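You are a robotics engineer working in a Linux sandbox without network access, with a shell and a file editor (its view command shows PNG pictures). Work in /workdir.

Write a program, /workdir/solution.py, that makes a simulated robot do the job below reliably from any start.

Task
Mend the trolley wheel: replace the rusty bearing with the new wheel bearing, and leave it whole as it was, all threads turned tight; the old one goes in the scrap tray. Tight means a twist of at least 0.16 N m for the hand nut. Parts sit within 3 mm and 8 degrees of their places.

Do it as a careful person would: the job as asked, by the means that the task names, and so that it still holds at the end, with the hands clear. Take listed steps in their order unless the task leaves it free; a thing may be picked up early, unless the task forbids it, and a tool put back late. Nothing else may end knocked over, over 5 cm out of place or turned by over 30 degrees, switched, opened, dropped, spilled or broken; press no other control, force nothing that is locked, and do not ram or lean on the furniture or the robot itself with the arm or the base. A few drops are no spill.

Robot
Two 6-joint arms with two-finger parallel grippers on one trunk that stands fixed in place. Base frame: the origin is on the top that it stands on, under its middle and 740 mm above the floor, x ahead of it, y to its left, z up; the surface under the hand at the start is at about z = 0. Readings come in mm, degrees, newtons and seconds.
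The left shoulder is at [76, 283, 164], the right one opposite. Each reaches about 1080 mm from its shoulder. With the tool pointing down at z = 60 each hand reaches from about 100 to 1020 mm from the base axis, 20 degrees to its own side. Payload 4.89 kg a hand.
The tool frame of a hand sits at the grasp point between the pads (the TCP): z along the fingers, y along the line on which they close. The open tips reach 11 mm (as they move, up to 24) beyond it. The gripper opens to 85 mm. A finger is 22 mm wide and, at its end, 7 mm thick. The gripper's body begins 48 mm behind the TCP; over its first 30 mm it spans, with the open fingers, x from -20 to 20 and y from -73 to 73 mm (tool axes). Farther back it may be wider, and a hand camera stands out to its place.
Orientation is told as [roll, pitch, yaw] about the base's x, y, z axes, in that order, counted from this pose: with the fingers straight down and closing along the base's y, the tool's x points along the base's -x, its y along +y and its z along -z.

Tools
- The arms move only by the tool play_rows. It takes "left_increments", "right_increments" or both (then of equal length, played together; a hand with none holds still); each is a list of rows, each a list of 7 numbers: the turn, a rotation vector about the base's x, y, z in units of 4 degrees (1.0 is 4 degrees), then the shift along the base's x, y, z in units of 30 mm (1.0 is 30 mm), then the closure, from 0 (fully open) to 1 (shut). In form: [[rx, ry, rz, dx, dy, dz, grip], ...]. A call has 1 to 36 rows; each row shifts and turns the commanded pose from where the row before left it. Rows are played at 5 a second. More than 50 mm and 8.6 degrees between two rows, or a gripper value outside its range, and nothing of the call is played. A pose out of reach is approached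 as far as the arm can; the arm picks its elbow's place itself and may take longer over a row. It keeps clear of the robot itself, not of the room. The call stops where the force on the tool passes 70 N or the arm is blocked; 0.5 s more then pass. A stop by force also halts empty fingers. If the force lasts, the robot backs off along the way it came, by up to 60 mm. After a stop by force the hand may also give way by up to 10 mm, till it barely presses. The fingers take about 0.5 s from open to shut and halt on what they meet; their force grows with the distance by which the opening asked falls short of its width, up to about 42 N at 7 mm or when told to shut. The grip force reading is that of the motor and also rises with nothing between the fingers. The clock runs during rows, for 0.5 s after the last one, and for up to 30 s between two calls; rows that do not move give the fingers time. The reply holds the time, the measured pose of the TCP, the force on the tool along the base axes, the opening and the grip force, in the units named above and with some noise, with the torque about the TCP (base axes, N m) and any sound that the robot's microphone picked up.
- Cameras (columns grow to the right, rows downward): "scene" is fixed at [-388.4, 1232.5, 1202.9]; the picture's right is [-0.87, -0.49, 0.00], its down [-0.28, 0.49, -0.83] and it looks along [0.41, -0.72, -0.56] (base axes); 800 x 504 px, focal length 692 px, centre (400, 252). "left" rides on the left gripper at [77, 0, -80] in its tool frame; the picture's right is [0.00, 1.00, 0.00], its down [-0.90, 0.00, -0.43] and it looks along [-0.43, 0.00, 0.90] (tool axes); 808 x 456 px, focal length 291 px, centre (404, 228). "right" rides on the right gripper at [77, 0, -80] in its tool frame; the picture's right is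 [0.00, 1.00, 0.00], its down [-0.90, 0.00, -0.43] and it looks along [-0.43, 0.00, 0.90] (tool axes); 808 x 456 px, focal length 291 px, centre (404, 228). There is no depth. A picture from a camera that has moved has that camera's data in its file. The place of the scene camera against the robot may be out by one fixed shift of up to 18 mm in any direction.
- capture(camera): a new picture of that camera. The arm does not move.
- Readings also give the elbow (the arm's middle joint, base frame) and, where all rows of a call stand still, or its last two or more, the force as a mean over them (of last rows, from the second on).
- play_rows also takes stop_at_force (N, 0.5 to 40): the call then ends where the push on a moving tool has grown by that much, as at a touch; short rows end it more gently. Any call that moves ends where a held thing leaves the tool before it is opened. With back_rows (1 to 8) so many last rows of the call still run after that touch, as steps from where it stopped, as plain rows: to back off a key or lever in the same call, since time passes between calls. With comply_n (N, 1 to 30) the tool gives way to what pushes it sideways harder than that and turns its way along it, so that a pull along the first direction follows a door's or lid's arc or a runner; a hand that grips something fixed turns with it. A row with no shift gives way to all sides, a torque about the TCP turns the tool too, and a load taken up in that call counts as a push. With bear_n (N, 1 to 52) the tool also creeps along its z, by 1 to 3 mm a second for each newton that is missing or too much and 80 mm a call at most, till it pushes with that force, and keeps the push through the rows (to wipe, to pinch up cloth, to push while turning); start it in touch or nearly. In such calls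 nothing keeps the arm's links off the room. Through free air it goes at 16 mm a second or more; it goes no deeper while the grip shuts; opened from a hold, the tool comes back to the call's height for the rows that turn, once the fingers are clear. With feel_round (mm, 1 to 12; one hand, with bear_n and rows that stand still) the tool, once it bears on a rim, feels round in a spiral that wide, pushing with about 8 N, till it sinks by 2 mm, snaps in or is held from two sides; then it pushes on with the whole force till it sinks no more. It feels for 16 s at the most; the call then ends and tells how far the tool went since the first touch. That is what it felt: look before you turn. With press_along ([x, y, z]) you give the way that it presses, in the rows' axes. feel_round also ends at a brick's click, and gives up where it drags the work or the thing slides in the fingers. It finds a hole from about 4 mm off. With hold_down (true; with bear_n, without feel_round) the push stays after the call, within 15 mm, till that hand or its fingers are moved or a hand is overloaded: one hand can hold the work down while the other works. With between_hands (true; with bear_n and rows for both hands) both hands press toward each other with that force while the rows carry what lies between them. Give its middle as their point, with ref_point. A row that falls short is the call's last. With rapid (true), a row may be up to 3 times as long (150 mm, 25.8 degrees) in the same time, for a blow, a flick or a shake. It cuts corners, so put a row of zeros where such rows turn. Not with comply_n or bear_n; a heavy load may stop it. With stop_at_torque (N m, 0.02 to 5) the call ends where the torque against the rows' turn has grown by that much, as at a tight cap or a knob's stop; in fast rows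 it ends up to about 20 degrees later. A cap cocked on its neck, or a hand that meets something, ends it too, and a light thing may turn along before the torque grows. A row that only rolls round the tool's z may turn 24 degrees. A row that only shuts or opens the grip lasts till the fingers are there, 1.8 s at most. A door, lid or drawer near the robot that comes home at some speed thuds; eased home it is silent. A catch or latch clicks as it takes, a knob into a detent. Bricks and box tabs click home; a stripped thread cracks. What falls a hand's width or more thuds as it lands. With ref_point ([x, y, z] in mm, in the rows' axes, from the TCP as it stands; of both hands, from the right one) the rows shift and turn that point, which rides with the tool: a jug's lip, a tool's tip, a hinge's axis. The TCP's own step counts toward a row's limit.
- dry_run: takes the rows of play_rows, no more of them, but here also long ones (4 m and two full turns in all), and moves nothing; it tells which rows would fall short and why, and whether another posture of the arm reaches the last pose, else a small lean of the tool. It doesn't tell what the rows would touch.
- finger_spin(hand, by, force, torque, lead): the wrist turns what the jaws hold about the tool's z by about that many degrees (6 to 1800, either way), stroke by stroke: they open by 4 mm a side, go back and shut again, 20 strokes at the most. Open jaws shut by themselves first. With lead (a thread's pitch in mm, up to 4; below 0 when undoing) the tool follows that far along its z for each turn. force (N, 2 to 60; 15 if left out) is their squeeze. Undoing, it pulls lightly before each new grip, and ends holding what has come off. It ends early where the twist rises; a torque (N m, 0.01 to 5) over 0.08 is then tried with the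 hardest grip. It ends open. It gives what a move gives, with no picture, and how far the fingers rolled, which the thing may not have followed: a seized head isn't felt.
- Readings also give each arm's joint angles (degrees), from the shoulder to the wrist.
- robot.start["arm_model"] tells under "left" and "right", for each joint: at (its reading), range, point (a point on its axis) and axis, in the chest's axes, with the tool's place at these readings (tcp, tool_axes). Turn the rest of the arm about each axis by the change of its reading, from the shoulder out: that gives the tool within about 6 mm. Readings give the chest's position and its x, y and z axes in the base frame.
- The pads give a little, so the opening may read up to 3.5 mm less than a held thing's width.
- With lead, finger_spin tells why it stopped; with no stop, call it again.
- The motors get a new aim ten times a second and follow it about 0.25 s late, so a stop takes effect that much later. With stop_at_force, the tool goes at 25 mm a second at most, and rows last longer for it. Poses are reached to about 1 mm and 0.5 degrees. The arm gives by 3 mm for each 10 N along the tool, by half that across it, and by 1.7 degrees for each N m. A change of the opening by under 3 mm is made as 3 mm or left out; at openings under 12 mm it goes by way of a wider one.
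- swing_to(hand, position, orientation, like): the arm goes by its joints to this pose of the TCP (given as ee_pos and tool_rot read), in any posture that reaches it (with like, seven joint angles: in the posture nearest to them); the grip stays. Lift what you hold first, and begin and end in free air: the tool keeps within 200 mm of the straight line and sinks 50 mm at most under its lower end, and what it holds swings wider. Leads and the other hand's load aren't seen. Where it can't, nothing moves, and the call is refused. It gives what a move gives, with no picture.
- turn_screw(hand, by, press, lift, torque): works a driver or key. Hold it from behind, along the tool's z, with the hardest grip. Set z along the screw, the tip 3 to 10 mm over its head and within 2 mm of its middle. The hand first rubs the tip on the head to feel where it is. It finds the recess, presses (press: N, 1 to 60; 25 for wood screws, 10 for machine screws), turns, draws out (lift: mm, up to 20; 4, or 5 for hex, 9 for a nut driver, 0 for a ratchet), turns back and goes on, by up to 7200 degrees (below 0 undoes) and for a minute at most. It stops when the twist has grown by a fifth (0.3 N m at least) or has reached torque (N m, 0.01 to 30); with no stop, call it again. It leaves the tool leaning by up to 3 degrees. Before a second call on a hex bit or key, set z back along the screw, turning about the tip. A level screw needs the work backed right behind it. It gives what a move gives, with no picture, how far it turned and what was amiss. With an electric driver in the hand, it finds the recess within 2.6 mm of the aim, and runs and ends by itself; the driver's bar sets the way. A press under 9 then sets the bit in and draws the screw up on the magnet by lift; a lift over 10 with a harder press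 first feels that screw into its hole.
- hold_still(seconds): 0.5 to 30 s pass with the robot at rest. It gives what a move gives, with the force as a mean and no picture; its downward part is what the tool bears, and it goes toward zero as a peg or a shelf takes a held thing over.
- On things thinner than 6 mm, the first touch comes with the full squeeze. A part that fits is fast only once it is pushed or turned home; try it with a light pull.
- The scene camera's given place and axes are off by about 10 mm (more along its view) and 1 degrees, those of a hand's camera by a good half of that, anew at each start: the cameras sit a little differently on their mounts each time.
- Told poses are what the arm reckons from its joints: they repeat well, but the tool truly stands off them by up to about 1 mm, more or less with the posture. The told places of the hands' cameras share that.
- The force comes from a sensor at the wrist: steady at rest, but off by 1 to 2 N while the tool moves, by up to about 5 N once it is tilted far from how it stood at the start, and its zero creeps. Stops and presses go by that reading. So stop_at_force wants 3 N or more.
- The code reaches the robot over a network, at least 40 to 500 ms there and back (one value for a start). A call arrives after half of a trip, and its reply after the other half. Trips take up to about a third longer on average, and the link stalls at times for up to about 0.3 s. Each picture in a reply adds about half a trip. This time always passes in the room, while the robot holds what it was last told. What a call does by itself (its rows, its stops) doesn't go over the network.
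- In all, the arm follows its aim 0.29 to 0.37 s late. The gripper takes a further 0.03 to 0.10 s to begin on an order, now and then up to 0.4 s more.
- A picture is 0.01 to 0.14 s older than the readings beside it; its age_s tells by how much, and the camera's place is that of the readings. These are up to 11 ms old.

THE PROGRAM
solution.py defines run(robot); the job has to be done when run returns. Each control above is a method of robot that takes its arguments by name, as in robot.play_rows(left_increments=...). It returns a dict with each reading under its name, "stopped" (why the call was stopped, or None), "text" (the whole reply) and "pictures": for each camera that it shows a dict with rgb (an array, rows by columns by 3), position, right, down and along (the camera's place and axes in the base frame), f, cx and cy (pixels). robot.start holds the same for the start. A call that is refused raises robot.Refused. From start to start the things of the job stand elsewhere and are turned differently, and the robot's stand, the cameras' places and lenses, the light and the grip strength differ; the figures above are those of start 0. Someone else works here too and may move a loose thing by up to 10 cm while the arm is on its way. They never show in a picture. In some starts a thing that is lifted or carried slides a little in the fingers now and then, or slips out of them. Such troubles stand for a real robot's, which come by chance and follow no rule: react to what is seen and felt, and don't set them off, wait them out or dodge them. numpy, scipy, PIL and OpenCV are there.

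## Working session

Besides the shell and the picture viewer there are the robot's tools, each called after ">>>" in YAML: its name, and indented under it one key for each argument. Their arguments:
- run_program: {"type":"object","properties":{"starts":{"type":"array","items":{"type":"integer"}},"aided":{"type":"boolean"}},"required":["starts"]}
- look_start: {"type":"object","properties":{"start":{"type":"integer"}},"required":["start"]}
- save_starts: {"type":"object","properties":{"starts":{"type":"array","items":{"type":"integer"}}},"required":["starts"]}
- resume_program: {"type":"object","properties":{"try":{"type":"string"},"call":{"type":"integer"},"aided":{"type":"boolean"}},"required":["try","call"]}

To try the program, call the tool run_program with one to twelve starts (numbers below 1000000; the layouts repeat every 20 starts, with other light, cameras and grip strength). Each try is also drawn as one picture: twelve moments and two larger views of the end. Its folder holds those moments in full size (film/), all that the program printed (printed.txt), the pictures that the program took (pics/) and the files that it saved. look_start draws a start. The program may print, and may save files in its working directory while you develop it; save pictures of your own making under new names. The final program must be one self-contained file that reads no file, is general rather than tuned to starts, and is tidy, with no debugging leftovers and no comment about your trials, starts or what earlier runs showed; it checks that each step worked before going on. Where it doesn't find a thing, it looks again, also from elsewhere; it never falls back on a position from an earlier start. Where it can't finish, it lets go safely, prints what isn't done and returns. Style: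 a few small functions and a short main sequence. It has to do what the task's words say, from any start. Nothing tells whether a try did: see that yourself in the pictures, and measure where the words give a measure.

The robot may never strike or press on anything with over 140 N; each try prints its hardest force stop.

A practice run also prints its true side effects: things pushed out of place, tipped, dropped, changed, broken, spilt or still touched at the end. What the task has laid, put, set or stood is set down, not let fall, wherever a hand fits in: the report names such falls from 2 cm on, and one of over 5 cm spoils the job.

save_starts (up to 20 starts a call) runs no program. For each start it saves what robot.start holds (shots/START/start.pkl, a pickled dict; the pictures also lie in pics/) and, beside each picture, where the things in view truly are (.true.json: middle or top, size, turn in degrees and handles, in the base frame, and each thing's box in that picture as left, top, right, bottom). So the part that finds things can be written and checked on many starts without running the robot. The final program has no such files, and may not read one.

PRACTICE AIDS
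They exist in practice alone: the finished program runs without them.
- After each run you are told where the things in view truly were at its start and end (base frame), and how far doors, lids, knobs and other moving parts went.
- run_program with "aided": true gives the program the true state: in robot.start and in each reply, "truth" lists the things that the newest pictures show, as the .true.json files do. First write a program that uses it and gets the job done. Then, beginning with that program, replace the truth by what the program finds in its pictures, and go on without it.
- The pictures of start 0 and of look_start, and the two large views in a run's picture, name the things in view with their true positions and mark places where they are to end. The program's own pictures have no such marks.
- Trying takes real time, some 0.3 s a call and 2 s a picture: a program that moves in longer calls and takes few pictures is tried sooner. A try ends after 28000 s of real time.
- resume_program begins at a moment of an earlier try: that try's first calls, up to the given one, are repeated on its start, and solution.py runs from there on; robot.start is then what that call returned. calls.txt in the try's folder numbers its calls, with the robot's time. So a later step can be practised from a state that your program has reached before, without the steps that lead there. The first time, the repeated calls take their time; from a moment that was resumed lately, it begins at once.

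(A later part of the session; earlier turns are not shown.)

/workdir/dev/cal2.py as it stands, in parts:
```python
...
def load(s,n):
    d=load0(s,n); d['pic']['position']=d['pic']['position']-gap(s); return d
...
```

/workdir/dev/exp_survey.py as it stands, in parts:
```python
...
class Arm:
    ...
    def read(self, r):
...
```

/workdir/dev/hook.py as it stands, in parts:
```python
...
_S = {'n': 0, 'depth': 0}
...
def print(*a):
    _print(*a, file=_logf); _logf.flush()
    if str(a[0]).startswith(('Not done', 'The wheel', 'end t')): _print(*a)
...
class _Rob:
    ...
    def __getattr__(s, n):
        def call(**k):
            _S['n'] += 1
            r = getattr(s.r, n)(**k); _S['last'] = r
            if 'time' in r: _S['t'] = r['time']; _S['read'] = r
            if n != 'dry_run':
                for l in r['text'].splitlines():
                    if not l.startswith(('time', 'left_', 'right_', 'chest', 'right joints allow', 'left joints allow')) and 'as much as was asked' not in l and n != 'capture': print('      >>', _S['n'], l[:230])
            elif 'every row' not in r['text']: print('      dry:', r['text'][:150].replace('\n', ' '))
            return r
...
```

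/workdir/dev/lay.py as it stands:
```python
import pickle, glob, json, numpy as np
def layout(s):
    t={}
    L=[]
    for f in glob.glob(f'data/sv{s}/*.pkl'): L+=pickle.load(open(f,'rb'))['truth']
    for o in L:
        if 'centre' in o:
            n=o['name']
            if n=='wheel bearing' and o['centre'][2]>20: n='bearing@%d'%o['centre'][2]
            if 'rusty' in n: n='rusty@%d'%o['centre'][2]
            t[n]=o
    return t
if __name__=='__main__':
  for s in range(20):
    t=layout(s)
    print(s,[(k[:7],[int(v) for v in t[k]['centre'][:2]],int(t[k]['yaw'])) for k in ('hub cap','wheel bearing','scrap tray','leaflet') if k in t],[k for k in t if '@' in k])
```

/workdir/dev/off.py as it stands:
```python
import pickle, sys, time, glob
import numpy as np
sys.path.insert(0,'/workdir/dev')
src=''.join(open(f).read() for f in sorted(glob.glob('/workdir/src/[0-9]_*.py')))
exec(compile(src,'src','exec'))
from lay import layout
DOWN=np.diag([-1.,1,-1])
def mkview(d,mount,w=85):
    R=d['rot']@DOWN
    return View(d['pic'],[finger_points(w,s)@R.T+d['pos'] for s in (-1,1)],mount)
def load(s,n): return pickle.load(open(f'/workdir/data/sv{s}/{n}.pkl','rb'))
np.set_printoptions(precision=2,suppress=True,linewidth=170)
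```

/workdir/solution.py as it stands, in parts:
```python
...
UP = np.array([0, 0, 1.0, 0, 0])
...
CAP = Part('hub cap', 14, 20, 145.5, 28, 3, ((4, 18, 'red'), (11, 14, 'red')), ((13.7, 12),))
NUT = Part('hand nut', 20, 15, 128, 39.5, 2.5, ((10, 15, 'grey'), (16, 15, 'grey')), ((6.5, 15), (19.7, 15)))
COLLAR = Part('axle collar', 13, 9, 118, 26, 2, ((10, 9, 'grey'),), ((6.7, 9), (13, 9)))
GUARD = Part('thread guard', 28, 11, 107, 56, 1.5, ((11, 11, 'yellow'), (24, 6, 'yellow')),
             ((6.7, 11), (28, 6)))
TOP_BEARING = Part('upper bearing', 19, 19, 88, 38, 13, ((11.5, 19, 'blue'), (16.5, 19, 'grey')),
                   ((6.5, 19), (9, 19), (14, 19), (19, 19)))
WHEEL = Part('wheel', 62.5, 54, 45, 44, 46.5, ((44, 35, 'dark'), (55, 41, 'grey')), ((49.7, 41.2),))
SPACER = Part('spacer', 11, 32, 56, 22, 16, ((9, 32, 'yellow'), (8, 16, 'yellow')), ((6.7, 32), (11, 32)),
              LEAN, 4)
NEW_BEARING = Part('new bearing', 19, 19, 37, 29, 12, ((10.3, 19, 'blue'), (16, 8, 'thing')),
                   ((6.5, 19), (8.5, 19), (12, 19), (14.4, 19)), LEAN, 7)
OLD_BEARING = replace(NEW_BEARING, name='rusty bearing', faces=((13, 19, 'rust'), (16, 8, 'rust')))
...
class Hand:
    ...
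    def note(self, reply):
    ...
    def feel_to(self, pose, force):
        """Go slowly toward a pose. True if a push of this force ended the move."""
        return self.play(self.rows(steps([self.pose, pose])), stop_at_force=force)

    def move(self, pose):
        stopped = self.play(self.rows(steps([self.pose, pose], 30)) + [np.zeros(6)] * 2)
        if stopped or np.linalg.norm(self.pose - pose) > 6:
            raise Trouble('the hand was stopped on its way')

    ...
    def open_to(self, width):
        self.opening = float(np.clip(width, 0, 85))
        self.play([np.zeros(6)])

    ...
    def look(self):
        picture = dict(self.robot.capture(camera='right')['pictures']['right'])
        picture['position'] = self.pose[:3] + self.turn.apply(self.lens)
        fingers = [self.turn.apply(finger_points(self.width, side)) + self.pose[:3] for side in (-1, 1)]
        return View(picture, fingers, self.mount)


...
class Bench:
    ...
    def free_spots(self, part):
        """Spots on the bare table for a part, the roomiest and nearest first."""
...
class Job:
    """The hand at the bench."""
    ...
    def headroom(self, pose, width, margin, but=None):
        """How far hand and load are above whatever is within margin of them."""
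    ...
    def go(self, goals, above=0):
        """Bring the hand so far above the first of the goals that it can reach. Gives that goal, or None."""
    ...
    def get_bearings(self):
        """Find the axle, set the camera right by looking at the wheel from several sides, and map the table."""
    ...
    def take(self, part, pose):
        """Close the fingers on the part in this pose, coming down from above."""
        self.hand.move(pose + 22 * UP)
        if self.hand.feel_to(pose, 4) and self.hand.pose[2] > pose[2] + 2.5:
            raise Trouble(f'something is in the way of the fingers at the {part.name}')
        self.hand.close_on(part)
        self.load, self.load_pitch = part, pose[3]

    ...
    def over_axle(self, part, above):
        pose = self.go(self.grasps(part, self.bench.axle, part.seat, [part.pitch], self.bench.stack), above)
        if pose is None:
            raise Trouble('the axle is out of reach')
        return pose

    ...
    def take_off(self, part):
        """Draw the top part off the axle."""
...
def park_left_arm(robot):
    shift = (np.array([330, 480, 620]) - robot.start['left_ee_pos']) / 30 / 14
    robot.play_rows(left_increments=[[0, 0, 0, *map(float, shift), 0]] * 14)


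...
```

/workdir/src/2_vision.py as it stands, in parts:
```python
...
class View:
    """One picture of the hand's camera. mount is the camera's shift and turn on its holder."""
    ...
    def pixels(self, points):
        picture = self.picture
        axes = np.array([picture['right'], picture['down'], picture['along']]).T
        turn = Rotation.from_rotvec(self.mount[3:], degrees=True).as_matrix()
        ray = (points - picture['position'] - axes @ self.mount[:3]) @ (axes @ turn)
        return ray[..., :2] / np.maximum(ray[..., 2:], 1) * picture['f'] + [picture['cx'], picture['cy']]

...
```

```bash
cd /workdir/runs; grep -n -A16 'take_off(axle collar)' 018_start6/log.txt | cut -c1-180 | head -20; python3 - <<'E'
import pickle,glob,numpy as np
np.set_printoptions(precision=1,suppress=True)
for s,lo,hi,nm in ((6,130,150,'axle collar'),):
    for f in sorted(glob.glob(f'018_start{s}/v*.pkl')):
        d=pickle.load(open(f,'rb'))
        if lo<=d['n']<=hi:
            for o in d['truth']:
                if o['name']==nm: print(s,d['n'],d['pose'],{k:v for k,v in o.items() if k not in('name','box')})
d=pickle.load(open('018_start6/v0029.pkl','rb'))
for o in d['truth']: print({k:v for k,v in o.items() if k not in('box',)})
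E
python3 - <<'E'
import pickle,cv2,numpy as np
ims=[]
for f in ('018_start8/v0276','018_start8/v0295','018_start6/v0143','018_start6/v0139'):
    d=pickle.load(open('/workdir/runs/'+f+'.pkl','rb')); ims.append(d['pic']['rgb'][...,::-1])
cv2.imwrite('/tmp/a.png',np.vstack([np.hstack(ims[:2]),np.hstack(ims[2:])]))
E
```

```text
57:== take_off(axle collar) t 183.4 call 122
58-   feel_to([253.1 -17.8 144.    0.    0. ],4) -> False [252.8 -17.7 143.9  -0.1   0.2] w 40.0 F [-0.2, -0.5, 0.8]
59-   close_on(axle collar) -> None [252.8 -17.7 143.9  -0.1   0.3] w 25.9 F [0.0, -0.6, 0.6]
60-   feel_to([253.1 -17.8 193.   -0.1   0.3],14) -> False [252.8 -18.6 193.2  -0.1   0.3] w 25.9 F [-0.2, 0.4, -0.2]
61-== park() t 196.6 call 131
62-      held 134 axle collar in tool [-1.4 -0.6 21.9] tilt 0 w 25.9 at [253.6 -18.4 305.9   0.    0.3]
63-      >> 135 heard: thud
64-      >> 135 stopped in row 14 (right hand): the held thing left the tool; the commanded pose is now the measured one
65-  !! move([ 492. -268.  306.    0.   75.]) the hand was stopped on its way [ 492.  -268.5  306.1    0.1   74.9] 16.0
66-  !! park() the hand was stopped on its way [ 492.  -268.5  306.1    0.1   74.9] 16.0
67-== recover(axle collar) t 202.3 call 135
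68-== search(axle collar) t 210.8 call 143
69-   spot_part(axle collar) -> True (array([ 494., -268.]), 'axle collar', 'err', array([-2.,  2.]), 0)
70-== take_off(thread guard) t 224.9 call 153
71-   feel_to([253.1 -17.8 128.4   0.    0. ],4) -> False [252.6 -17.9 128.2   0.2   0.2] w 70.0 F [-0.1, -0.1, 0.6]
72-   close_on(thread guard) -> None [252.6 -17.9 128.5   0.2   0.2] w 56.0 F [-0.5, -0.1, 1.5]
73-   feel_to([253.1 -17.8 188.4   0.2   0.2],14) -> False [253.2 -17.5 187.9   0.2   0.2] w 56.0 F [0.0, -0.7, 0.1]
6 134 [253.6 -18.4 305.9   0.    0.3] {'centre': [255.0, -19.0, 284.0], 'size': [26.0, 26.0, 9.0], 'yaw': -90.0, 'tilt': 0, 'foot_top_z': [280.0, 289.0]}
6 136 [ 492.  -268.5  306.1    0.1   74.9] {'centre': [496.0, -270.0, 5.0], 'size': [26.0, 26.0, 9.0], 'yaw': -71.0, 'tilt': 0, 'foot_top_z': [0.0, 9.0]}
6 139 [ 491.8 -268.3  375.8    0.1   74.9] {'centre': [496.0, -270.0, 5.0], 'size': [26.0, 26.0, 9.0], 'yaw': -71.0, 'tilt': 0, 'foot_top_z': [0.0, 9.0]}
6 143 [253.7 -17.3 230.3   0.3   0.1] {'centre': [496.0, -270.0, 5.0], 'size': [26.0, 26.0, 9.0], 'yaw': -71.0, 'tilt': 0, 'foot_top_z': [0.0, 9.0]}
6 147 [ 380.  -279.5  419.5    0.    -0.3] {'centre': [496.0, -270.0, 5.0], 'size': [26.0, 26.0, 9.0], 'yaw': -71.0, 'tilt': 0, 'foot_top_z': [0.0, 9.0]}
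6 149 [ 350.3 -280.1  420.3   24.9    0. ] {'centre': [496.0, -270.0, 5.0], 'size': [26.0, 26.0, 9.0], 'yaw': -71.0, 'tilt': 0, 'foot_top_z': [0.0, 9.0]}
{'name': 'wheel bearing', 'centre': [51.0, -163.0, 10.0], 'size': [38.0, 38.0, 19.0], 'yaw': -113.0, 'tilt': 0, 'foot_top_z': [0.0, 19.0]}
{'name': 'thread guard', 'centre': [254.0, -18.0, 32.0], 'size': [56.0, 56.0, 11.0], 'yaw': -90.0, 'tilt': 180, 'foot_top_z': [26.0, 37.0]}
{'name': 'thread guard', 'centre': [254.0, -18.0, 113.0], 'size': [56.0, 56.0, 11.0], 'yaw': -90.0, 'tilt': 0, 'foot_top_z': [107.0, 118.0]}
{'name': 'spoked wheel', 'centre': [254.0, -18.0, 72.0], 'size': [125.0, 125.0, 54.0], 'yaw': -90.0, 'tilt': 0, 'foot_top_z': [45.0, 99.0]}
{'name': 'axle collar', 'centre': [254.0, -18.0, 123.0], 'size': [26.0, 26.0, 9.0], 'yaw': -90.0, 'tilt': 0, 'foot_top_z': [118.0, 127.0]}
{'name': 'hand nut', 'centre': [254.0, -18.0, 135.0], 'size': [40.0, 40.0, 15.0], 'yaw': -90.0, 'tilt': 0, 'foot_top_z': [128.0, 143.0]}
{'name': 'hub cap', 'centre': [254.0, -18.0, 156.0], 'size': [28.0, 28.0, 20.0], 'yaw': -90.0, 'tilt': 0, 'foot_top_z': [146.0, 166.0]}
{'name': 'leaflet', 'centre': [460.0, 37.0, 133.0], 'size': [420.0, 193.0, 265.0], 'yaw': -96.0, 'tilt': 0, 'foot_top_z': [0.0, 265.0]}
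{'name': 'light switch rocker', 'centre': [635.0, 500.0, 453.0], 'handles': [[636.0, 500.0, 433.0]], 'moves': 'turns', 'axis': [0.0, -1.0, 0.0], 'pivot': [637.0, 500.0, 453.0], 'now': 7.0, 'shut_open': [-7.0, 7.0]}
{'name': 'scrap tray', 'centre': [366.0, -302.0, 15.0], 'size': [130.0, 100.0, 30.0], 'yaw': -84.0, 'tilt': 0, 'foot_top_z': [0.0, 30.0]}
```

View /tmp/a.png

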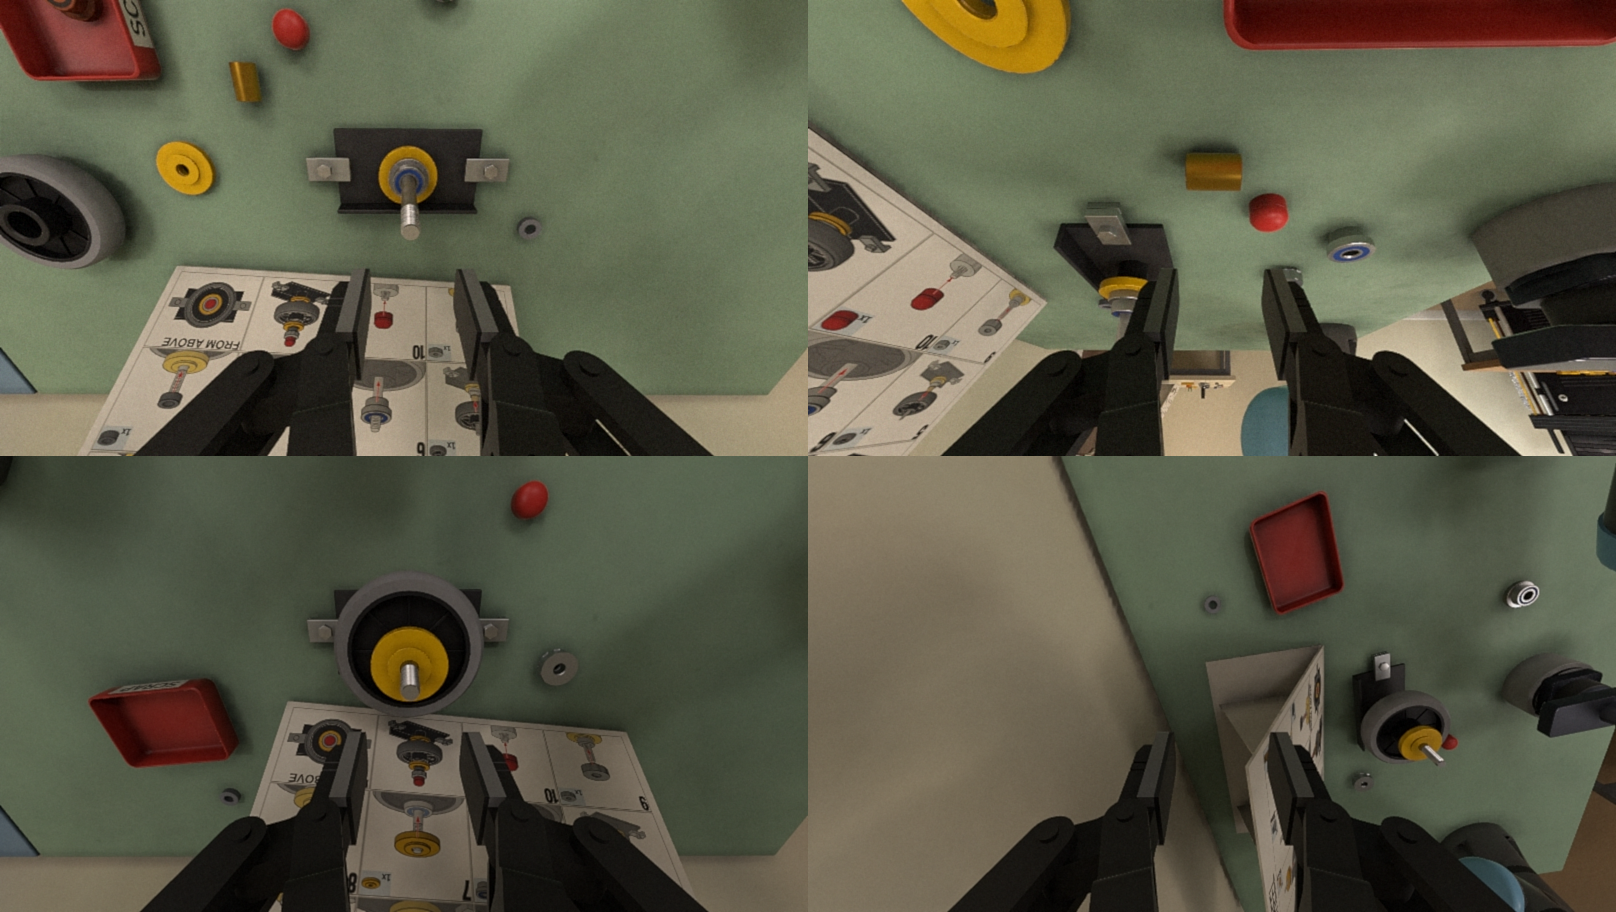

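```bash
cd /workdir; python3 - <<'E'
import pickle,glob,numpy as np
np.set_printoptions(precision=1,suppress=True)
d=pickle.load(open(sorted(glob.glob('shots/*/start.pkl'))[0],'rb'))
m=d['arm_model']['right']
for k,v in m.items(): print(k,v)
E
grep -h 'joints allow' runs/018_start2/*.txt | head -2; python3 - <<'E'
import pickle,cv2,glob,numpy as np
exec(open('/workdir/dev/off.py').read())
# close crops of each part as it is held or looked at
out=[];seen={}
for f in sorted(glob.glob('/workdir/runs/018_start13/v*.pkl')):
    d=pickle.load(open(f,'rb'))
    if not d['tag'] or not d['tag'].startswith('fetch'): continue
    v=View(d['pic'],d['fingers'],d['mount'])
    o=min((o for o in d['truth'] if 'tilt' in o),key=lambda o:np.linalg.norm(o['centre']-d['pose'][:3]))
    k=(d['tag']); 
    if seen.get(k,0)>=1 or d['width']<o['size'][0]+5 and o['size'][0]<100: continue
    seen[k]=seen.get(k,0)+1
    u,w=v.pixels(np.array(o['centre'])).astype(int); r=55 if o['size'][0]<100 else 110
    im=np.pad(d['pic']['rgb'],((200,200),(200,200),(0,0)))[w+200-r:w+200+r,u+200-r:u+200+r]
    out.append(cv2.resize(im,(380,380),interpolation=cv2.INTER_CUBIC)[...,::-1]); print(f[-9:],k)
while len(out)<8: out.append(out[0]*0)
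cv2.imwrite('/tmp/a.png',np.vstack([np.hstack(out[:4]),np.hstack(out[4:8])]))
E
```

```text
at [11.98, 2.63, 0.0, 80.93, 83.61, 90.01, 11.95]
range [[-170.0, 170.0], [-95.0, 112.0], [0.0, 0.0], [2.0, 164.0], [-66.0, 273.0], [-170.0, 170.0], [-175.0, 175.0]]
point [[60.0, -420.0, 0.0], [31.3, -285.0, 0.0], [31.3, -285.0, 0.0], [77.6, -409.1, 424.6], [458.6, -328.2, 468.6], [432.2, -204.0, 468.6], [530.2, -183.2, 368.7]]
axis [[0.0, 0.0, 1.0], [-0.2076, 0.9782, 0.0], [0.0, 0.0, 0.0], [-0.2076, 0.9782, 0.0], [0.2076, -0.9782, 0.0], [-0.9782, -0.2076, -0.001], [0.001, 0.0001, -1.0]]
slides [False, False, False, False, False, False, False]
tcp [530.3, -183.2, 226.7]
tool_axes [[-1.0, -0.0006, -0.001], [-0.0006, 1.0, 0.0001], [0.001, 0.0001, -1.0]]
v0242.pkl fetch(new bearing)
v0267.pkl fetch(spacer)
v0290.pkl fetch(wheel)
v0313.pkl fetch(upper bearing)
v0336.pkl fetch(thread guard)
v0359.pkl fetch(axle collar)
v0381.pkl fetch(hand nut)
v0445.pkl fetch(hub cap)
```

View /tmp/a.png

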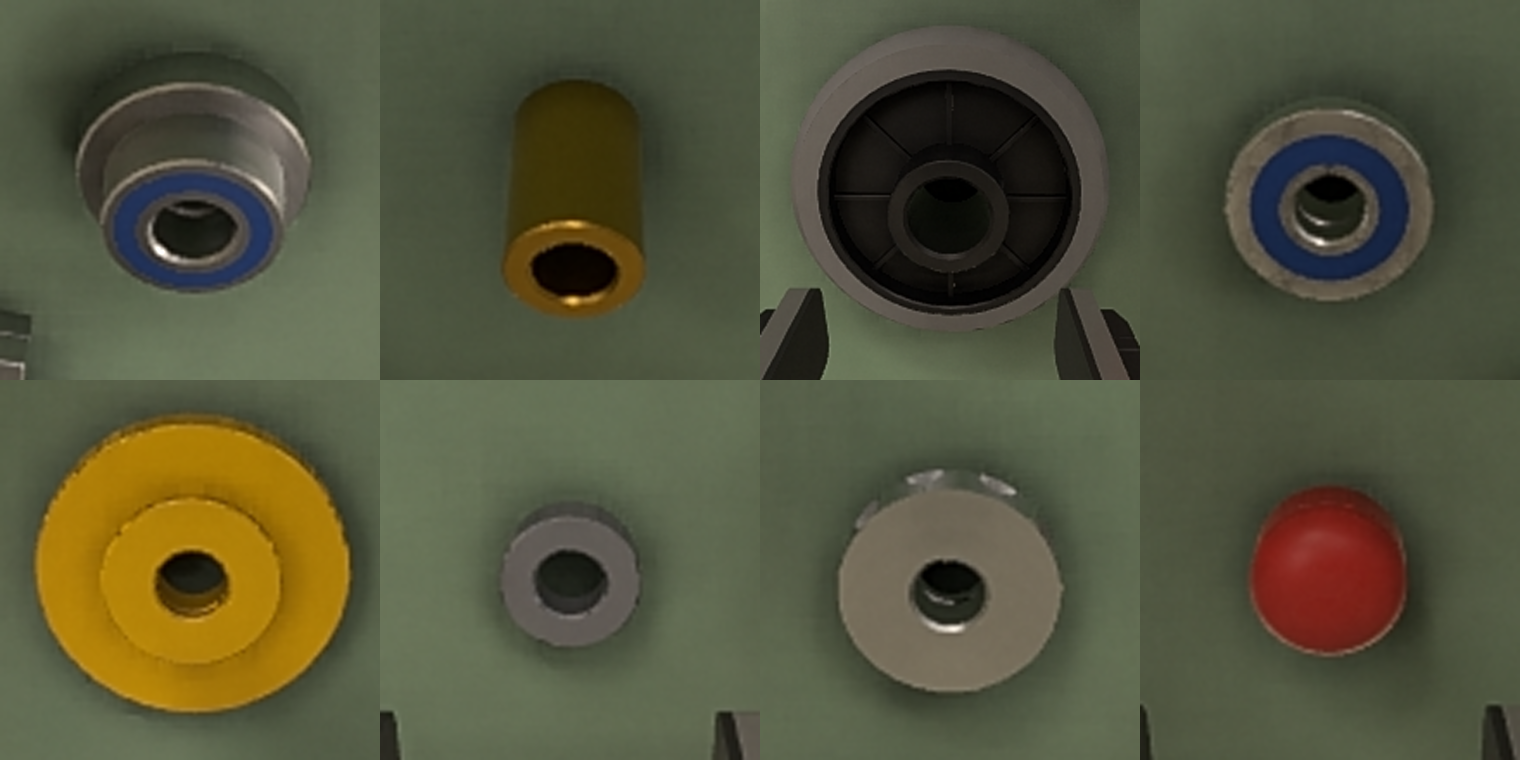

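```bash
cd /workdir; cp -r src dev/src_v1; cat > dev/drop.py <<'E'

# ---- drop experiment
NAMES = {'hub cap': 'hub cap', 'hand nut': 'hand nut', 'axle collar': 'axle collar', 'thread guard': 'thread guard', 'upper bearing': 'wheel bearing', 'wheel': 'spoked wheel', 'spacer': 'spacer tube', 'rusty bearing': 'rusty bearing', 'new bearing': 'wheel bearing'}
EXTRA_LOOKS = False
def _true(job, part, near):
    c = [o for o in _S['truth'] if o['name'] == NAMES[part.name] and not (part is GUARD and o['centre'][2] in (31, 32, 33) and o['tilt'] == 180)]
    if part is TOP_BEARING: c = [o for o in c if np.linalg.norm(o['centre'][:2] - job.bench.lying[NEW_BEARING]) > 8]
    return min(c, key=lambda o: np.linalg.norm(o['centre'][:2] - near)) if c else None
def _shoot(job, part, mode, rng):
    hand = job.hand; at = hand.pose[:2].copy(); job.load = None
    _S['tag'] = 'far:%s:%s' % (part.name, mode)
    hand.open_to(part.width + 14)
    o = None
    for yaw in (0, 90):
        if job.go([np.r_[at + d, 290, 0, yaw] for d in ([0, 0], [0, 60], [80, 0], [100, 60])]) is not None:
            hand.look(); o = _true(job, part, at) or o
    if o is None: print('LOST', part.name, mode); return None
    c = np.array(o['centre']); print('DROP', part.name, mode, 'from', at - job.bench.axle, 'rest', c - [*job.bench.axle, 0], 'tilt', o['tilt'])
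    _S['tag'] = 'near:%s:%s' % (part.name, mode)
    if np.linalg.norm(c[:2] - job.bench.axle) > 4:
      for yaw in (-45, 45, 135):
        goals = [np.r_[c[:2] + rng.normal(0, 6, 2), c[2] + h, p, yaw + dy] for h in (85, 120, 160) for p, dy in ((0, 0), (0, 25), (0, -25), (25, 0))]
        if job.go([g for g in goals if job.headroom(g, hand.width, 12) > 8][:6]) is not None: hand.look()
    return o
def _experiment(robot):
    job = Job(robot); hand = job.hand
    rng = np.random.default_rng(int(abs(robot.start['pictures']['right']['rgb'].sum())) % 100000)
    park_left_arm(robot); job.get_bearings(); bench = job.bench
    _pk.dump({k: getattr(bench, k) for k in ('axle', 'bracket', 'leaflet', 'tray', 'far_edge')}, open('bench.pkl', 'wb'))
    for part in [CAP, NUT, COLLAR, GUARD, TOP_BEARING, WHEEL, SPACER, OLD_BEARING]:
        for mode in ('axle', 'near' if rng.random() < 0.5 and part is not WHEEL else 'tilt'):
            job.take_off(part)
            hand.move(hand.pose + 5 * UP)
            if mode != 'tilt':
                way = rng.uniform(np.pi / 2, 3 * np.pi / 2); step = np.array([0, 0, 0, np.cos(way), np.sin(way), 0])
                before, speed = (1, rng.uniform(0, 1.5)) if mode == 'axle' else (rng.integers(0, 3), 25)
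                rows = [[*map(float, step * speed / 30), 1 - (hand.opening if i < before else part.width + 4) / 85] for i in range(before + 5)]
                hand.opening = part.width + 4
                hand.note(robot.play_rows(right_increments=rows))
            else:
                for spot in bench.free_spots(part):
                    if min(np.linalg.norm(spot - job.shoulders, axis=1)) < 330 or np.linalg.norm(spot) < 150: continue
                    pitch = 0 if part is WHEEL else rng.uniform(55, 72)
                    goals = [np.r_[spot, rng.uniform(45, 80) + (90 if part is WHEEL else 0), pitch, y] for y in (0, -40, 40, -80, 80, 120)]
                    if job.go([g for g in goals if job.headroom(g, part.width + 14, 12, part) > 3][:3]) is not None: break
                hand.open_to(part.width + 5)
            o = _shoot(job, part, mode, rng)
            if o and np.linalg.norm(o['centre'][:2] - bench.axle) < 4 and o['tilt'] % 180 < 10 and o['centre'][2] < part.seat + part.height / 2 + 3:
                bench.stack.append(part); continue
            if o and np.linalg.norm(o['centre'][:2] - bench.axle) < 4 and part in (NUT, CAP):
                bench.stack.append(part)
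                if part is CAP: continue
                # nut sits on the thread: lift it off as it stands
                bench.stack.remove(part); hand.open_to(54); pose = job.over_axle(part, 40); job.take(part, pose + (o['centre'][2] - 135.5) * UP); hand.feel_to(hand.pose + 35 * UP, 10)
                spot = next(s for s in bench.free_spots(part) if min(np.linalg.norm(s - job.shoulders, axis=1)) > 330 and np.linalg.norm(s) > 150)
                job.go([np.r_[spot, 70, 65, y] for y in (0, -40, 40, 80) if job.headroom(np.r_[spot, 70, 65, y], 54, 12, part) > 3]); hand.open_to(46); o = _shoot(job, part, 'tilt', rng)
            if o: bench.lying[part] = np.array(o['centre'][:2])
            break
def run(robot):
    try: _experiment(_Rob(robot))
    except Trouble as e: print('Not done:', e)
E
cat src/[0-9]_*.py dev/hook.py dev/drop.py > solution.py; sed -i "s/'left joints allow'))/'left joints allow', 'head pan'))/" dev/hook.py solution.py; python3 -m py_compile solution.py
```

```text
(no output)
```

>>> run_program:
  starts: [14,15,16,17,18,19,20,23]
  aided: true

```text
start 14: the program ran to its end; ended at 242 s after 156 calls; force stops 0; side effects: axle nut is still touched; picture: runs/019_start14/film.png
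truly, at the start (base frame, mm): thread guard middle [254.0, 82.0, 113.0], turned -90.0 degrees; spoked wheel middle [254.0, 82.0, 72.0], turned -90.0 degrees; axle collar middle [254.0, 82.0, 123.0], turned -90.0 degrees; hand nut middle [254.0, 82.0, 135.0], turned -90.0 degrees; hub cap middle [254.0, 82.0, 156.0], turned -90.0 degrees; scrap tray top [205.0, -115.0, 4.0], turned 93.0 degrees; leaflet middle [489.0, 151.0, 133.0], turned -87.0 degrees
truly, at the end (base frame, mm): thread guard middle [254.0, 82.0, 113.0], turned -90.0 degrees; spoked wheel middle [254.0, 82.0, 72.0], turned -90.0 degrees; axle collar middle [254.0, 82.0, 123.0], turned -90.0 degrees; hand nut middle [254.0, 82.0, 146.0], turned 52.0 degrees; hub cap middle [254.0, 82.0, 163.0], turned -115.0 degrees; scrap tray top [205.0, -115.0, 4.0], turned 93.0 degrees; leaflet middle [489.0, 151.0, 133.0], turned -87.0 degrees; scrap tray middle [205.0, -115.0, 15.0], turned 93.0 degrees
Not done: the fingers did not get the axle collar

start 15: the program ran to its end; ended at 597 s after 403 calls; force stops 0; side effects: none; picture: runs/019_start15/film.png
truly, at the start (base frame, mm): wheel bearing middle [170.0, -233.0, 10.0], turned -105.0 degrees; thread guard middle [254.0, 32.0, 113.0], turned -90.0 degrees; spoked wheel middle [254.0, 32.0, 72.0], turned -90.0 degrees; hand nut middle [254.0, 32.0, 135.0], turned -90.0 degrees; hub cap middle [254.0, 32.0, 156.0], turned -90.0 degrees; scrap tray top [144.0, -109.0, 4.0], turned -155.0 degrees; leaflet middle [443.0, 151.0, 133.0], turned -88.0 degrees
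truly, at the end (base frame, mm): wheel bearing middle [170.0, -233.0, 10.0], turned -105.0 degrees; wheel bearing middle [111.0, -28.0, 10.0], turned 98.0 degrees; thread guard middle [254.0, 32.0, 32.0], turned -87.0 degrees; thread guard middle [309.0, -149.0, 6.0], turned -50.0 degrees; spacer tube middle [313.0, 36.0, 11.0], turned -174.0 degrees; spoked wheel middle [391.0, -196.0, 27.0], turned -87.0 degrees; axle collar middle [91.0, 40.0, 5.0], turned 73.0 degrees; hand nut middle [267.0, -92.0, 8.0], turned 31.0 degrees; hub cap middle [381.0, 425.0, 14.0], turned 35.0 degrees; rusty bearing middle [420.0, -394.0, 10.0], turned -145.0 degrees; scrap tray top [144.0, -110.0, 4.0], turned -156.0 degrees; scrap tray middle [144.0, -110.0, 15.0], turned -156.0 degrees

start 16: the program ran to its end; ended at 775 s after 456 calls; force stops 0; side effects: axle bearing outer was dropped, not set down; axle bearing rusty was dropped, not set down; axle spacer was dropped, not set down; axle wheel was dropped, not set down; picture: runs/019_start16/film.png
truly, at the start (base frame, mm): wheel bearing middle [199.0, -224.0, 10.0], turned 131.0 degrees; wheel bearing middle [304.0, -18.0, 98.0], turned -90.0 degrees; thread guard middle [304.0, -18.0, 32.0], turned -90.0 degrees; thread guard middle [304.0, -18.0, 113.0], turned -90.0 degrees; spoked wheel middle [304.0, -18.0, 72.0], turned -90.0 degrees; axle collar middle [304.0, -18.0, 123.0], turned -90.0 degrees; hand nut middle [304.0, -18.0, 135.0], turned -90.0 degrees; hub cap middle [304.0, -18.0, 156.0], turned -90.0 degrees; rusty bearing middle [304.0, -18.0, 47.0], turned -90.0 degrees; scrap tray top [452.0, -261.0, 4.0], turned -114.0 degrees; leaflet middle [539.0, 71.0, 133.0], turned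 -85.0 degrees
truly, at the end (base frame, mm): wheel bearing middle [199.0, -224.0, 10.0], turned 131.0 degrees; wheel bearing middle [189.0, -21.0, 10.0], turned -41.0 degrees; thread guard middle [304.0, -18.0, 32.0], turned -90.0 degrees; thread guard middle [149.0, 81.0, 6.0], turned -55.0 degrees; spacer tube middle [363.0, 30.0, 11.0], turned -170.0 degrees; spoked wheel middle [311.0, 194.0, 27.0], turned -89.0 degrees; axle collar middle [232.0, -113.0, 5.0], turned -46.0 degrees; hand nut middle [106.0, 41.0, 8.0], turned 127.0 degrees; hub cap middle [208.0, -133.0, 14.0], turned -129.0 degrees; rusty bearing middle [331.0, -176.0, 10.0], turned -111.0 degrees; scrap tray top [452.0, -261.0, 4.0], turned -114.0 degrees; scrap tray middle [452.0, -261.0, 15.0], turned -114.0 degrees; leaflet middle [541.0, 71.0, 133.0], turned -85.0 degrees; light switch rocker middle [685.0, 500.0, 453.0], turned to 7.0 degrees (shut -7.0, open 7.0)
truly, parts that move: light switch rocker turns from -7 (shut) to 7 (open) degrees: 7 at the start, 7 to 7 on the way, 7 at the end

start 17: the program ran to its end; ended at 264 s after 158 calls; force stops 0; side effects: axle nut is still touched; picture: runs/019_start17/film.png
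truly, at the start (base frame, mm): thread guard middle [254.0, 82.0, 113.0], turned -90.0 degrees; spoked wheel middle [254.0, 82.0, 72.0], turned -90.0 degrees; hand nut middle [254.0, 82.0, 135.0], turned -90.0 degrees; hub cap middle [254.0, 82.0, 156.0], turned -90.0 degrees; scrap tray top [314.0, -66.0, 4.0], turned -166.0 degrees; leaflet middle [507.0, 144.0, 133.0], turned -92.0 degrees; scrap tray middle [314.0, -66.0, 15.0], turned -166.0 degrees
truly, at the end (base frame, mm): wheel bearing middle [193.0, -183.0, 10.0], turned 153.0 degrees; thread guard middle [254.0, 82.0, 113.0], turned -90.0 degrees; spoked wheel middle [254.0, 82.0, 72.0], turned -90.0 degrees; axle collar middle [254.0, 82.0, 123.0], turned -90.0 degrees; hand nut middle [254.0, 83.0, 147.0], turned 52.0 degrees; hub cap middle [214.0, -92.0, 10.0], turned -123.0 degrees; scrap tray top [314.0, -66.0, 4.0], turned -166.0 degrees; scrap tray middle [314.0, -66.0, 15.0], turned -166.0 degrees; leaflet middle [507.0, 144.0, 133.0], turned -92.0 degrees
Not done: the hand was stopped on its way

start 18: the program ran to its end; ended at 572 s after 333 calls; force stops 0; side effects: axle bearing outer is still touched; picture: runs/019_start18/film.png
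truly, at the start (base frame, mm): wheel bearing middle [299.0, -266.0, 10.0], turned -143.0 degrees; wheel bearing middle [354.0, -18.0, 98.0], turned -90.0 degrees; thread guard middle [354.0, -18.0, 32.0], turned -90.0 degrees; thread guard middle [354.0, -18.0, 113.0], turned -90.0 degrees; spoked wheel middle [354.0, -18.0, 72.0], turned -90.0 degrees; axle collar middle [354.0, -18.0, 123.0], turned -90.0 degrees; hand nut middle [354.0, -18.0, 135.0], turned -90.0 degrees; hub cap middle [354.0, -18.0, 156.0], turned -90.0 degrees; rusty bearing middle [354.0, -18.0, 47.0], turned -90.0 degrees; scrap tray top [414.0, -298.0, 4.0], turned -115.0 degrees; leaflet middle [582.0, 61.0, 133.0], turned -80.0 degrees; scrap tray middle [414.0, -298.0, 15.0], turned -115.0 degrees
truly, at the end (base frame, mm): wheel bearing middle [299.0, -266.0, 10.0], turned -143.0 degrees; wheel bearing middle [330.0, -50.0, 95.0], turned 3.0 degrees; thread guard middle [354.0, -18.0, 32.0], turned -89.0 degrees; thread guard middle [348.0, -252.0, 6.0], turned 71.0 degrees; spacer tube middle [354.0, -18.0, 72.0], turned -89.0 degrees; spoked wheel middle [355.0, -18.0, 72.0], turned -89.0 degrees; axle collar middle [263.0, 104.0, 5.0], turned -52.0 degrees; hand nut middle [184.0, -93.0, 8.0], turned 38.0 degrees; hub cap middle [306.0, -185.0, 10.0], turned -129.0 degrees; rusty bearing middle [354.0, -18.0, 47.0], turned -89.0 degrees; scrap tray top [414.0, -298.0, 4.0], turned -115.0 degrees; leaflet middle [582.0, 61.0, 133.0], turned -80.0 degrees; scrap tray middle [414.0, -298.0, 15.0], turned -115.0 degrees; light switch rocker middle [735.0, 500.0, 453.0], turned to 7.0 degrees (shut -7.0, open 7.0)
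truly, parts that move: light switch rocker turns from -7 (shut) to 7 (open) degrees: 7 at the start, 7 to 7 on the way, 7 at the end
Not done: something is in the way of the fingers at the wheel

start 19: the program ran to its end; ended at 491 s after 340 calls; force stops 0; side effects: axle bearing outer is still touched; picture: runs/019_start19/film.png
truly, at the start (base frame, mm): wheel bearing middle [266.0, -93.0, 10.0], turned -15.0 degrees; wheel bearing middle [254.0, 82.0, 98.0], turned -90.0 degrees; thread guard middle [254.0, 82.0, 32.0], turned -90.0 degrees; thread guard middle [254.0, 82.0, 113.0], turned -90.0 degrees; spoked wheel middle [254.0, 82.0, 72.0], turned -90.0 degrees; axle collar middle [254.0, 82.0, 123.0], turned -90.0 degrees; hand nut middle [254.0, 82.0, 135.0], turned -90.0 degrees; hub cap middle [254.0, 82.0, 156.0], turned -90.0 degrees; scrap tray top [202.0, -227.0, 4.0], turned -76.0 degrees; leaflet middle [489.0, 31.0, 133.0], turned -89.0 degrees
truly, at the end (base frame, mm): wheel bearing middle [266.0, -93.0, 10.0], turned -15.0 degrees; wheel bearing middle [246.0, 47.0, 97.0], turned -88.0 degrees; thread guard middle [254.0, 82.0, 32.0], turned -90.0 degrees; thread guard middle [284.0, -184.0, 6.0], turned -120.0 degrees; spacer tube middle [254.0, 82.0, 72.0], turned -90.0 degrees; spoked wheel middle [254.0, 82.0, 72.0], turned -90.0 degrees; scrap tray top [202.0, -227.0, 4.0], turned -76.0 degrees; leaflet middle [489.0, 31.0, 133.0], turned -89.0 degrees; scrap tray middle [202.0, -227.0, 15.0], turned -76.0 degrees; light switch rocker middle [636.0, 600.0, 453.0], turned to 7.0 degrees (shut -7.0, open 7.0)
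truly, parts that move: light switch rocker turns from -7 (shut) to 7 (open) degrees: 7 at the start, 7 to 7 on the way, 7 at the end
Not done: something is in the way of the fingers at the wheel

start 20: the program ran to its end; ended at 386 s after 242 calls; force stops 0; side effects: axle guard outer is still touched; picture: runs/019_start20/film.png
truly, at the start (base frame, mm): wheel bearing middle [109.0, 22.0, 10.0], turned 177.0 degrees; thread guard middle [254.0, 82.0, 113.0], turned -90.0 degrees; spoked wheel middle [254.0, 82.0, 72.0], turned -90.0 degrees; hand nut middle [254.0, 82.0, 135.0], turned -90.0 degrees; hub cap middle [254.0, 82.0, 156.0], turned -90.0 degrees; scrap tray top [282.0, -180.0, 4.0], turned 27.0 degrees; leaflet middle [497.0, 33.0, 133.0], turned -87.0 degrees; scrap tray middle [282.0, -180.0, 15.0], turned 27.0 degrees
truly, at the end (base frame, mm): wheel bearing middle [109.0, 22.0, 10.0], turned 177.0 degrees; thread guard middle [254.0, 82.0, 113.0], turned -90.0 degrees; spoked wheel middle [254.0, 82.0, 72.0], turned -90.0 degrees; axle collar middle [267.0, 34.0, 92.0], turned -29.0 degrees; hand nut middle [80.0, -94.0, 8.0], turned 58.0 degrees; hub cap middle [216.0, -84.0, 10.0], turned -138.0 degrees; scrap tray top [282.0, -180.0, 4.0], turned 27.0 degrees; leaflet middle [497.0, 33.0, 133.0], turned -87.0 degrees; scrap tray middle [282.0, -180.0, 15.0], turned 27.0 degrees
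Not done: something is in the way of the fingers at the upper bearing

start 23: the program ran to its end; ended at 235 s after 156 calls; force stops 0; side effects: axle nut is still touched; picture: runs/019_start23/film.png
truly, at the start (base frame, mm): wheel bearing middle [28.0, -131.0, 10.0], turned -33.0 degrees; thread guard middle [254.0, 82.0, 113.0], turned -90.0 degrees; spoked wheel middle [254.0, 82.0, 72.0], turned -90.0 degrees; hand nut middle [254.0, 82.0, 135.0], turned -90.0 degrees; hub cap middle [254.0, 82.0, 156.0], turned -90.0 degrees; scrap tray top [279.0, -91.0, 4.0], turned -142.0 degrees; leaflet middle [520.0, 115.0, 133.0], turned -90.0 degrees
truly, at the end (base frame, mm): wheel bearing middle [28.0, -131.0, 10.0], turned -33.0 degrees; thread guard middle [254.0, 82.0, 113.0], turned -90.0 degrees; spoked wheel middle [254.0, 82.0, 72.0], turned -90.0 degrees; axle collar middle [254.0, 82.0, 123.0], turned -90.0 degrees; hand nut middle [254.0, 82.0, 146.0], turned 55.0 degrees; hub cap middle [189.0, 110.0, 10.0], turned 117.0 degrees; scrap tray top [279.0, -91.0, 4.0], turned -142.0 degrees; scrap tray middle [279.0, -91.0, 15.0], turned -142.0 degrees; leaflet middle [520.0, 115.0, 133.0], turned -90.0 degrees
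Not done: the fingers did not get the axle collar
```

```bash
cd /workdir/runs; for s in 14 15 16 17 18 19 20 23; do echo "# $s"; grep -E 'DROP|LOST' 019_start$s/log.txt | sed -E 's/ +/ /g; s/DROP //; s/\.[0-9]//g; s/\. / /g'; done
```

```text
# 14
hub cap axle from [-3 -1] rest [ -0 -0 157 ] tilt 0
LOST hub cap near
hand nut axle from [-3 -1] rest [ -0 -0 146 ] tilt 0
hand nut tilt from [-0 0] rest [ -0 -0 146 ] tilt 0
# 15
hub cap axle from [0 4] rest [ 0 0 157 ] tilt 0
LOST hub cap near
hand nut axle from [-4 -0] rest [ 0 0 146 ] tilt 0
hand nut tilt from [ 54 -155] rest [ 13 -123 8 ] tilt 0
axle collar axle from [-3 5] rest [ 2 2 155 ] tilt 39
thread guard axle from [-2 -3] rest [ 0 0 113 ] tilt 0
LOST thread guard near
upper bearing axle from [-1 -5] rest [ 0 0 98 ] tilt 180
upper bearing near from [-142 49] rest [-37 8 106 ] tilt 18
wheel axle from [-2 -0] rest [ 1 0 72 ] tilt 0
wheel tilt from [ 121 -211] rest [ 137 -227 27 ] tilt 0
spacer axle from [-2 -1] rest [ 2 4 164 ] tilt 21
rusty bearing axle from [-5 -2] rest [ 0 0 47 ] tilt 0
rusty bearing tilt from [ 162 -387] rest [ 166 -425 10 ] tilt 180
# 16
hub cap axle from [-0 -0] rest [ -0 -0 157 ] tilt 0
hub cap tilt from [-136 -82] rest [ -96 -115 14 ] tilt 90
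hand nut axle from [-3 -1] rest [ -0 -0 146 ] tilt 0
hand nut tilt from [-136 93] rest [-198 58 8 ] tilt 0
axle collar axle from [-6 -1] rest [ -0 -0 123 ] tilt 0
axle collar near from [ -99 -111] rest [-33 -40 92 ] tilt 180
thread guard axle from [-7 -0] rest [ -0 -0 113 ] tilt 0
thread guard tilt from [-115 129] rest [-155 98 6 ] tilt 0
upper bearing axle from [-1 2] rest [-0 -0 98 ] tilt 180
upper bearing near from [-175 -2] rest [-115 -3 10 ] tilt 0
wheel axle from [-0 -2] rest [-0 -0 72 ] tilt 0
wheel tilt from [ 11 221] rest [ 7 211 27 ] tilt 0
spacer axle from [-0 -8] rest [-0 -0 72 ] tilt 0
spacer near from [-34 111] rest [-0 -0 72 ] tilt 0
rusty bearing axle from [-7 -6] rest [-0 -0 47 ] tilt 0
rusty bearing tilt from [ 47 -158] rest [ 27 -158 10 ] tilt 180
# 17
hub cap axle from [-0 -2] rest [ 0 0 157 ] tilt 0
hub cap tilt from [ -93 -129 ] rest [ -39 -173 10 ] tilt 0
hand nut axle from [-2 2] rest [ 0 0 146 ] tilt 0
hand nut tilt from [-0 0] rest [ 0 0 146 ] tilt 0
# 18
hub cap axle from [-5 6] rest [ 0 -0 157 ] tilt 0
hub cap tilt from [-102 -122] rest [ -47 -167 10 ] tilt 0
hand nut axle from [-6 -2] rest [ 0 -0 146 ] tilt 0
hand nut tilt from [-129 -101] rest [-169 -75 8 ] tilt 0
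axle collar axle from [-3 2] rest [ 0 -0 123 ] tilt 0
axle collar tilt from [-70 142] rest [-90 121 5 ] tilt 0
thread guard axle from [-3 -2] rest [ 0 -0 113 ] tilt 0
thread guard near from [ -5 -149] rest [ -5 -234 6 ] tilt 0
upper bearing axle from [-1 3] rest [ 0 -0 98 ] tilt 180
upper bearing near from [ -91 -117] rest [-30 -33 96 ] tilt 0
wheel axle from [-5 -5] rest [ 1 0 72 ] tilt 0
# 19
hub cap axle from [-7 3] rest [ 0 -0 157 ] tilt 0
hub cap near from [ -55 -139] rest [-110 -343 14 ] tilt 90
hand nut axle from [-1 7] rest [ 0 -0 146 ] tilt 0
hand nut tilt from [-101 -131] rest [-154 -97 8 ] tilt 0
axle collar axle from [-3 -3] rest [ 0 -0 123 ] tilt 0
axle collar tilt from [ -97 -166] rest [-149 -206 5 ] tilt 180
thread guard axle from [-4 1] rest [ 0 -0 113 ] tilt 0
thread guard tilt from [ 90 -318 ] rest [ 30 -266 6 ] tilt 0
upper bearing axle from [-0 1] rest [ 0 -0 98 ] tilt 180
upper bearing near from [ -32 -146] rest [ -7 -35 97 ] tilt 178
# 20
hub cap axle from [-0 1] rest [ 0 0 157 ] tilt 0
hub cap tilt from [ -54 -150.] rest [ -37 -165 10 ] tilt 180
hand nut axle from [-2 -3] rest [ 0 0 146 ] tilt 0
hand nut tilt from [-125 -178] rest [-173 -175 8 ] tilt 0
axle collar axle from [-0 -8] rest [ 13 -47 92 ] tilt 0
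thread guard axle from [-1 6] rest [ 0 0 113 ] tilt 0
thread guard near from [-53 92] rest [ 0 0 113 ] tilt 0
# 23
hub cap axle from [-0 -0] rest [ 0 -0 157 ] tilt 0
LOST hub cap near
hand nut axle from [-1 -4] rest [ 0 -0 146 ] tilt 0
hand nut tilt from [-0 0] rest [ 0 -0 146 ] tilt 0
```

```bash
cd /workdir; cat > dev/drops.py <<'E'
exec(open('/workdir/dev/off.py').read())
import cv2
NAMES = {'hub cap': 'hub cap', 'hand nut': 'hand nut', 'axle collar': 'axle collar', 'thread guard': 'thread guard', 'upper bearing': 'wheel bearing', 'wheel': 'spoked wheel', 'spacer': 'spacer tube', 'rusty bearing': 'rusty bearing', 'new bearing': 'wheel bearing'}
def events(pattern='/workdir/runs/019_start*'):
    """(run, part name, mode, far views, near views, truth, bench)"""
    for run in sorted(glob.glob(pattern)):
        groups=[]; bench=pickle.load(open(run+'/bench.pkl','rb')); new=None
        for f in sorted(glob.glob(run+'/v*.pkl')):
            d=pickle.load(open(f,'rb')); d['file']=f
            if not d['tag']:
                for o in d['truth']:
                    if o['name']=='wheel bearing' and o['centre'][2]<15: new=np.array(o['centre'])
            if not d['tag'] or ':' not in d['tag']: continue
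            kind,name,mode=d['tag'].split(':')
            if not groups or groups[-1][1:3]!=[name,mode]: groups.append([run,name,mode,[],[],None,bench])
            groups[-1][3 if kind=='far' else 4].append(d)
            c=[o for o in d['truth'] if o['name']==NAMES[name] and not (name=='thread guard' and 30<o['centre'][2]<34 and o['tilt']>170) and not (name=='upper bearing' and np.linalg.norm(o['centre']-new)<8)]
            if c: groups[-1][5]=c[0]
        yield from groups
def V(d): return View(d['pic'],d['fingers'],d['mount'])
def crop(v,c,r=60,size=260,img=None):
    u,w=v.pixels(np.array(c,float)).astype(int).clip([0,0],[807,455])
    im=np.pad(v.picture['rgb'] if img is None else img,((200,200),(200,200),(0,0)))[w+200-r:w+200+r,u+200-r:u+200+r]
    return np.ascontiguousarray(cv2.resize(im,(size,size),interpolation=cv2.INTER_CUBIC)[...,::-1])
def sheet(tiles,cols,out='/tmp/a.png'):
    tiles=tiles+[tiles[0]*0]*(-len(tiles)%cols)
    cv2.imwrite(out,np.vstack([np.hstack(tiles[i:i+cols]) for i in range(0,len(tiles),cols)]))
E
python3 - <<'E'
exec(open('/workdir/dev/drops.py').read())
tiles=[]
for run,name,mode,far,near,o,b in events():
    if o and (o['tilt']%180>3 and o['tilt']<175 or o['centre'][2]>30 and np.linalg.norm(o['centre'][:2]-b['axle'])>8 or (o['tilt']>170 and name=='hub cap')):
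        print(run[-2:],name,mode,o['centre']-np.r_[b['axle'],0],o['tilt'],len(far),len(near))
        for d in (near[:2] if near else far[:2]): tiles.append(crop(V(d),o['centre'],60 if near else 45))
sheet(tiles,6)
E
```

```text
15 axle collar axle [  2.45   2.11 155.  ] 39 2 0
15 upper bearing near [-37.55   8.11 106.  ] 18 2 3
15 spacer axle [  2.45   4.11 164.  ] 21 2 3
16 hub cap tilt [ -96.01 -115.53   14.  ] 90 2 3
16 axle collar near [-33.01 -40.53  92.  ] 180 2 3
18 upper bearing near [-30.73 -33.19  96.  ] 0 2 3
19 hub cap near [-110.5  -343.42   14.  ] 90 2 2
19 upper bearing near [ -7.5  -35.42  97.  ] 178 2 3
20 hub cap tilt [ -37.5  -165.78   10.  ] 180 2 3
20 axle collar axle [ 13.5  -47.78  92.  ] 0 2 3
```

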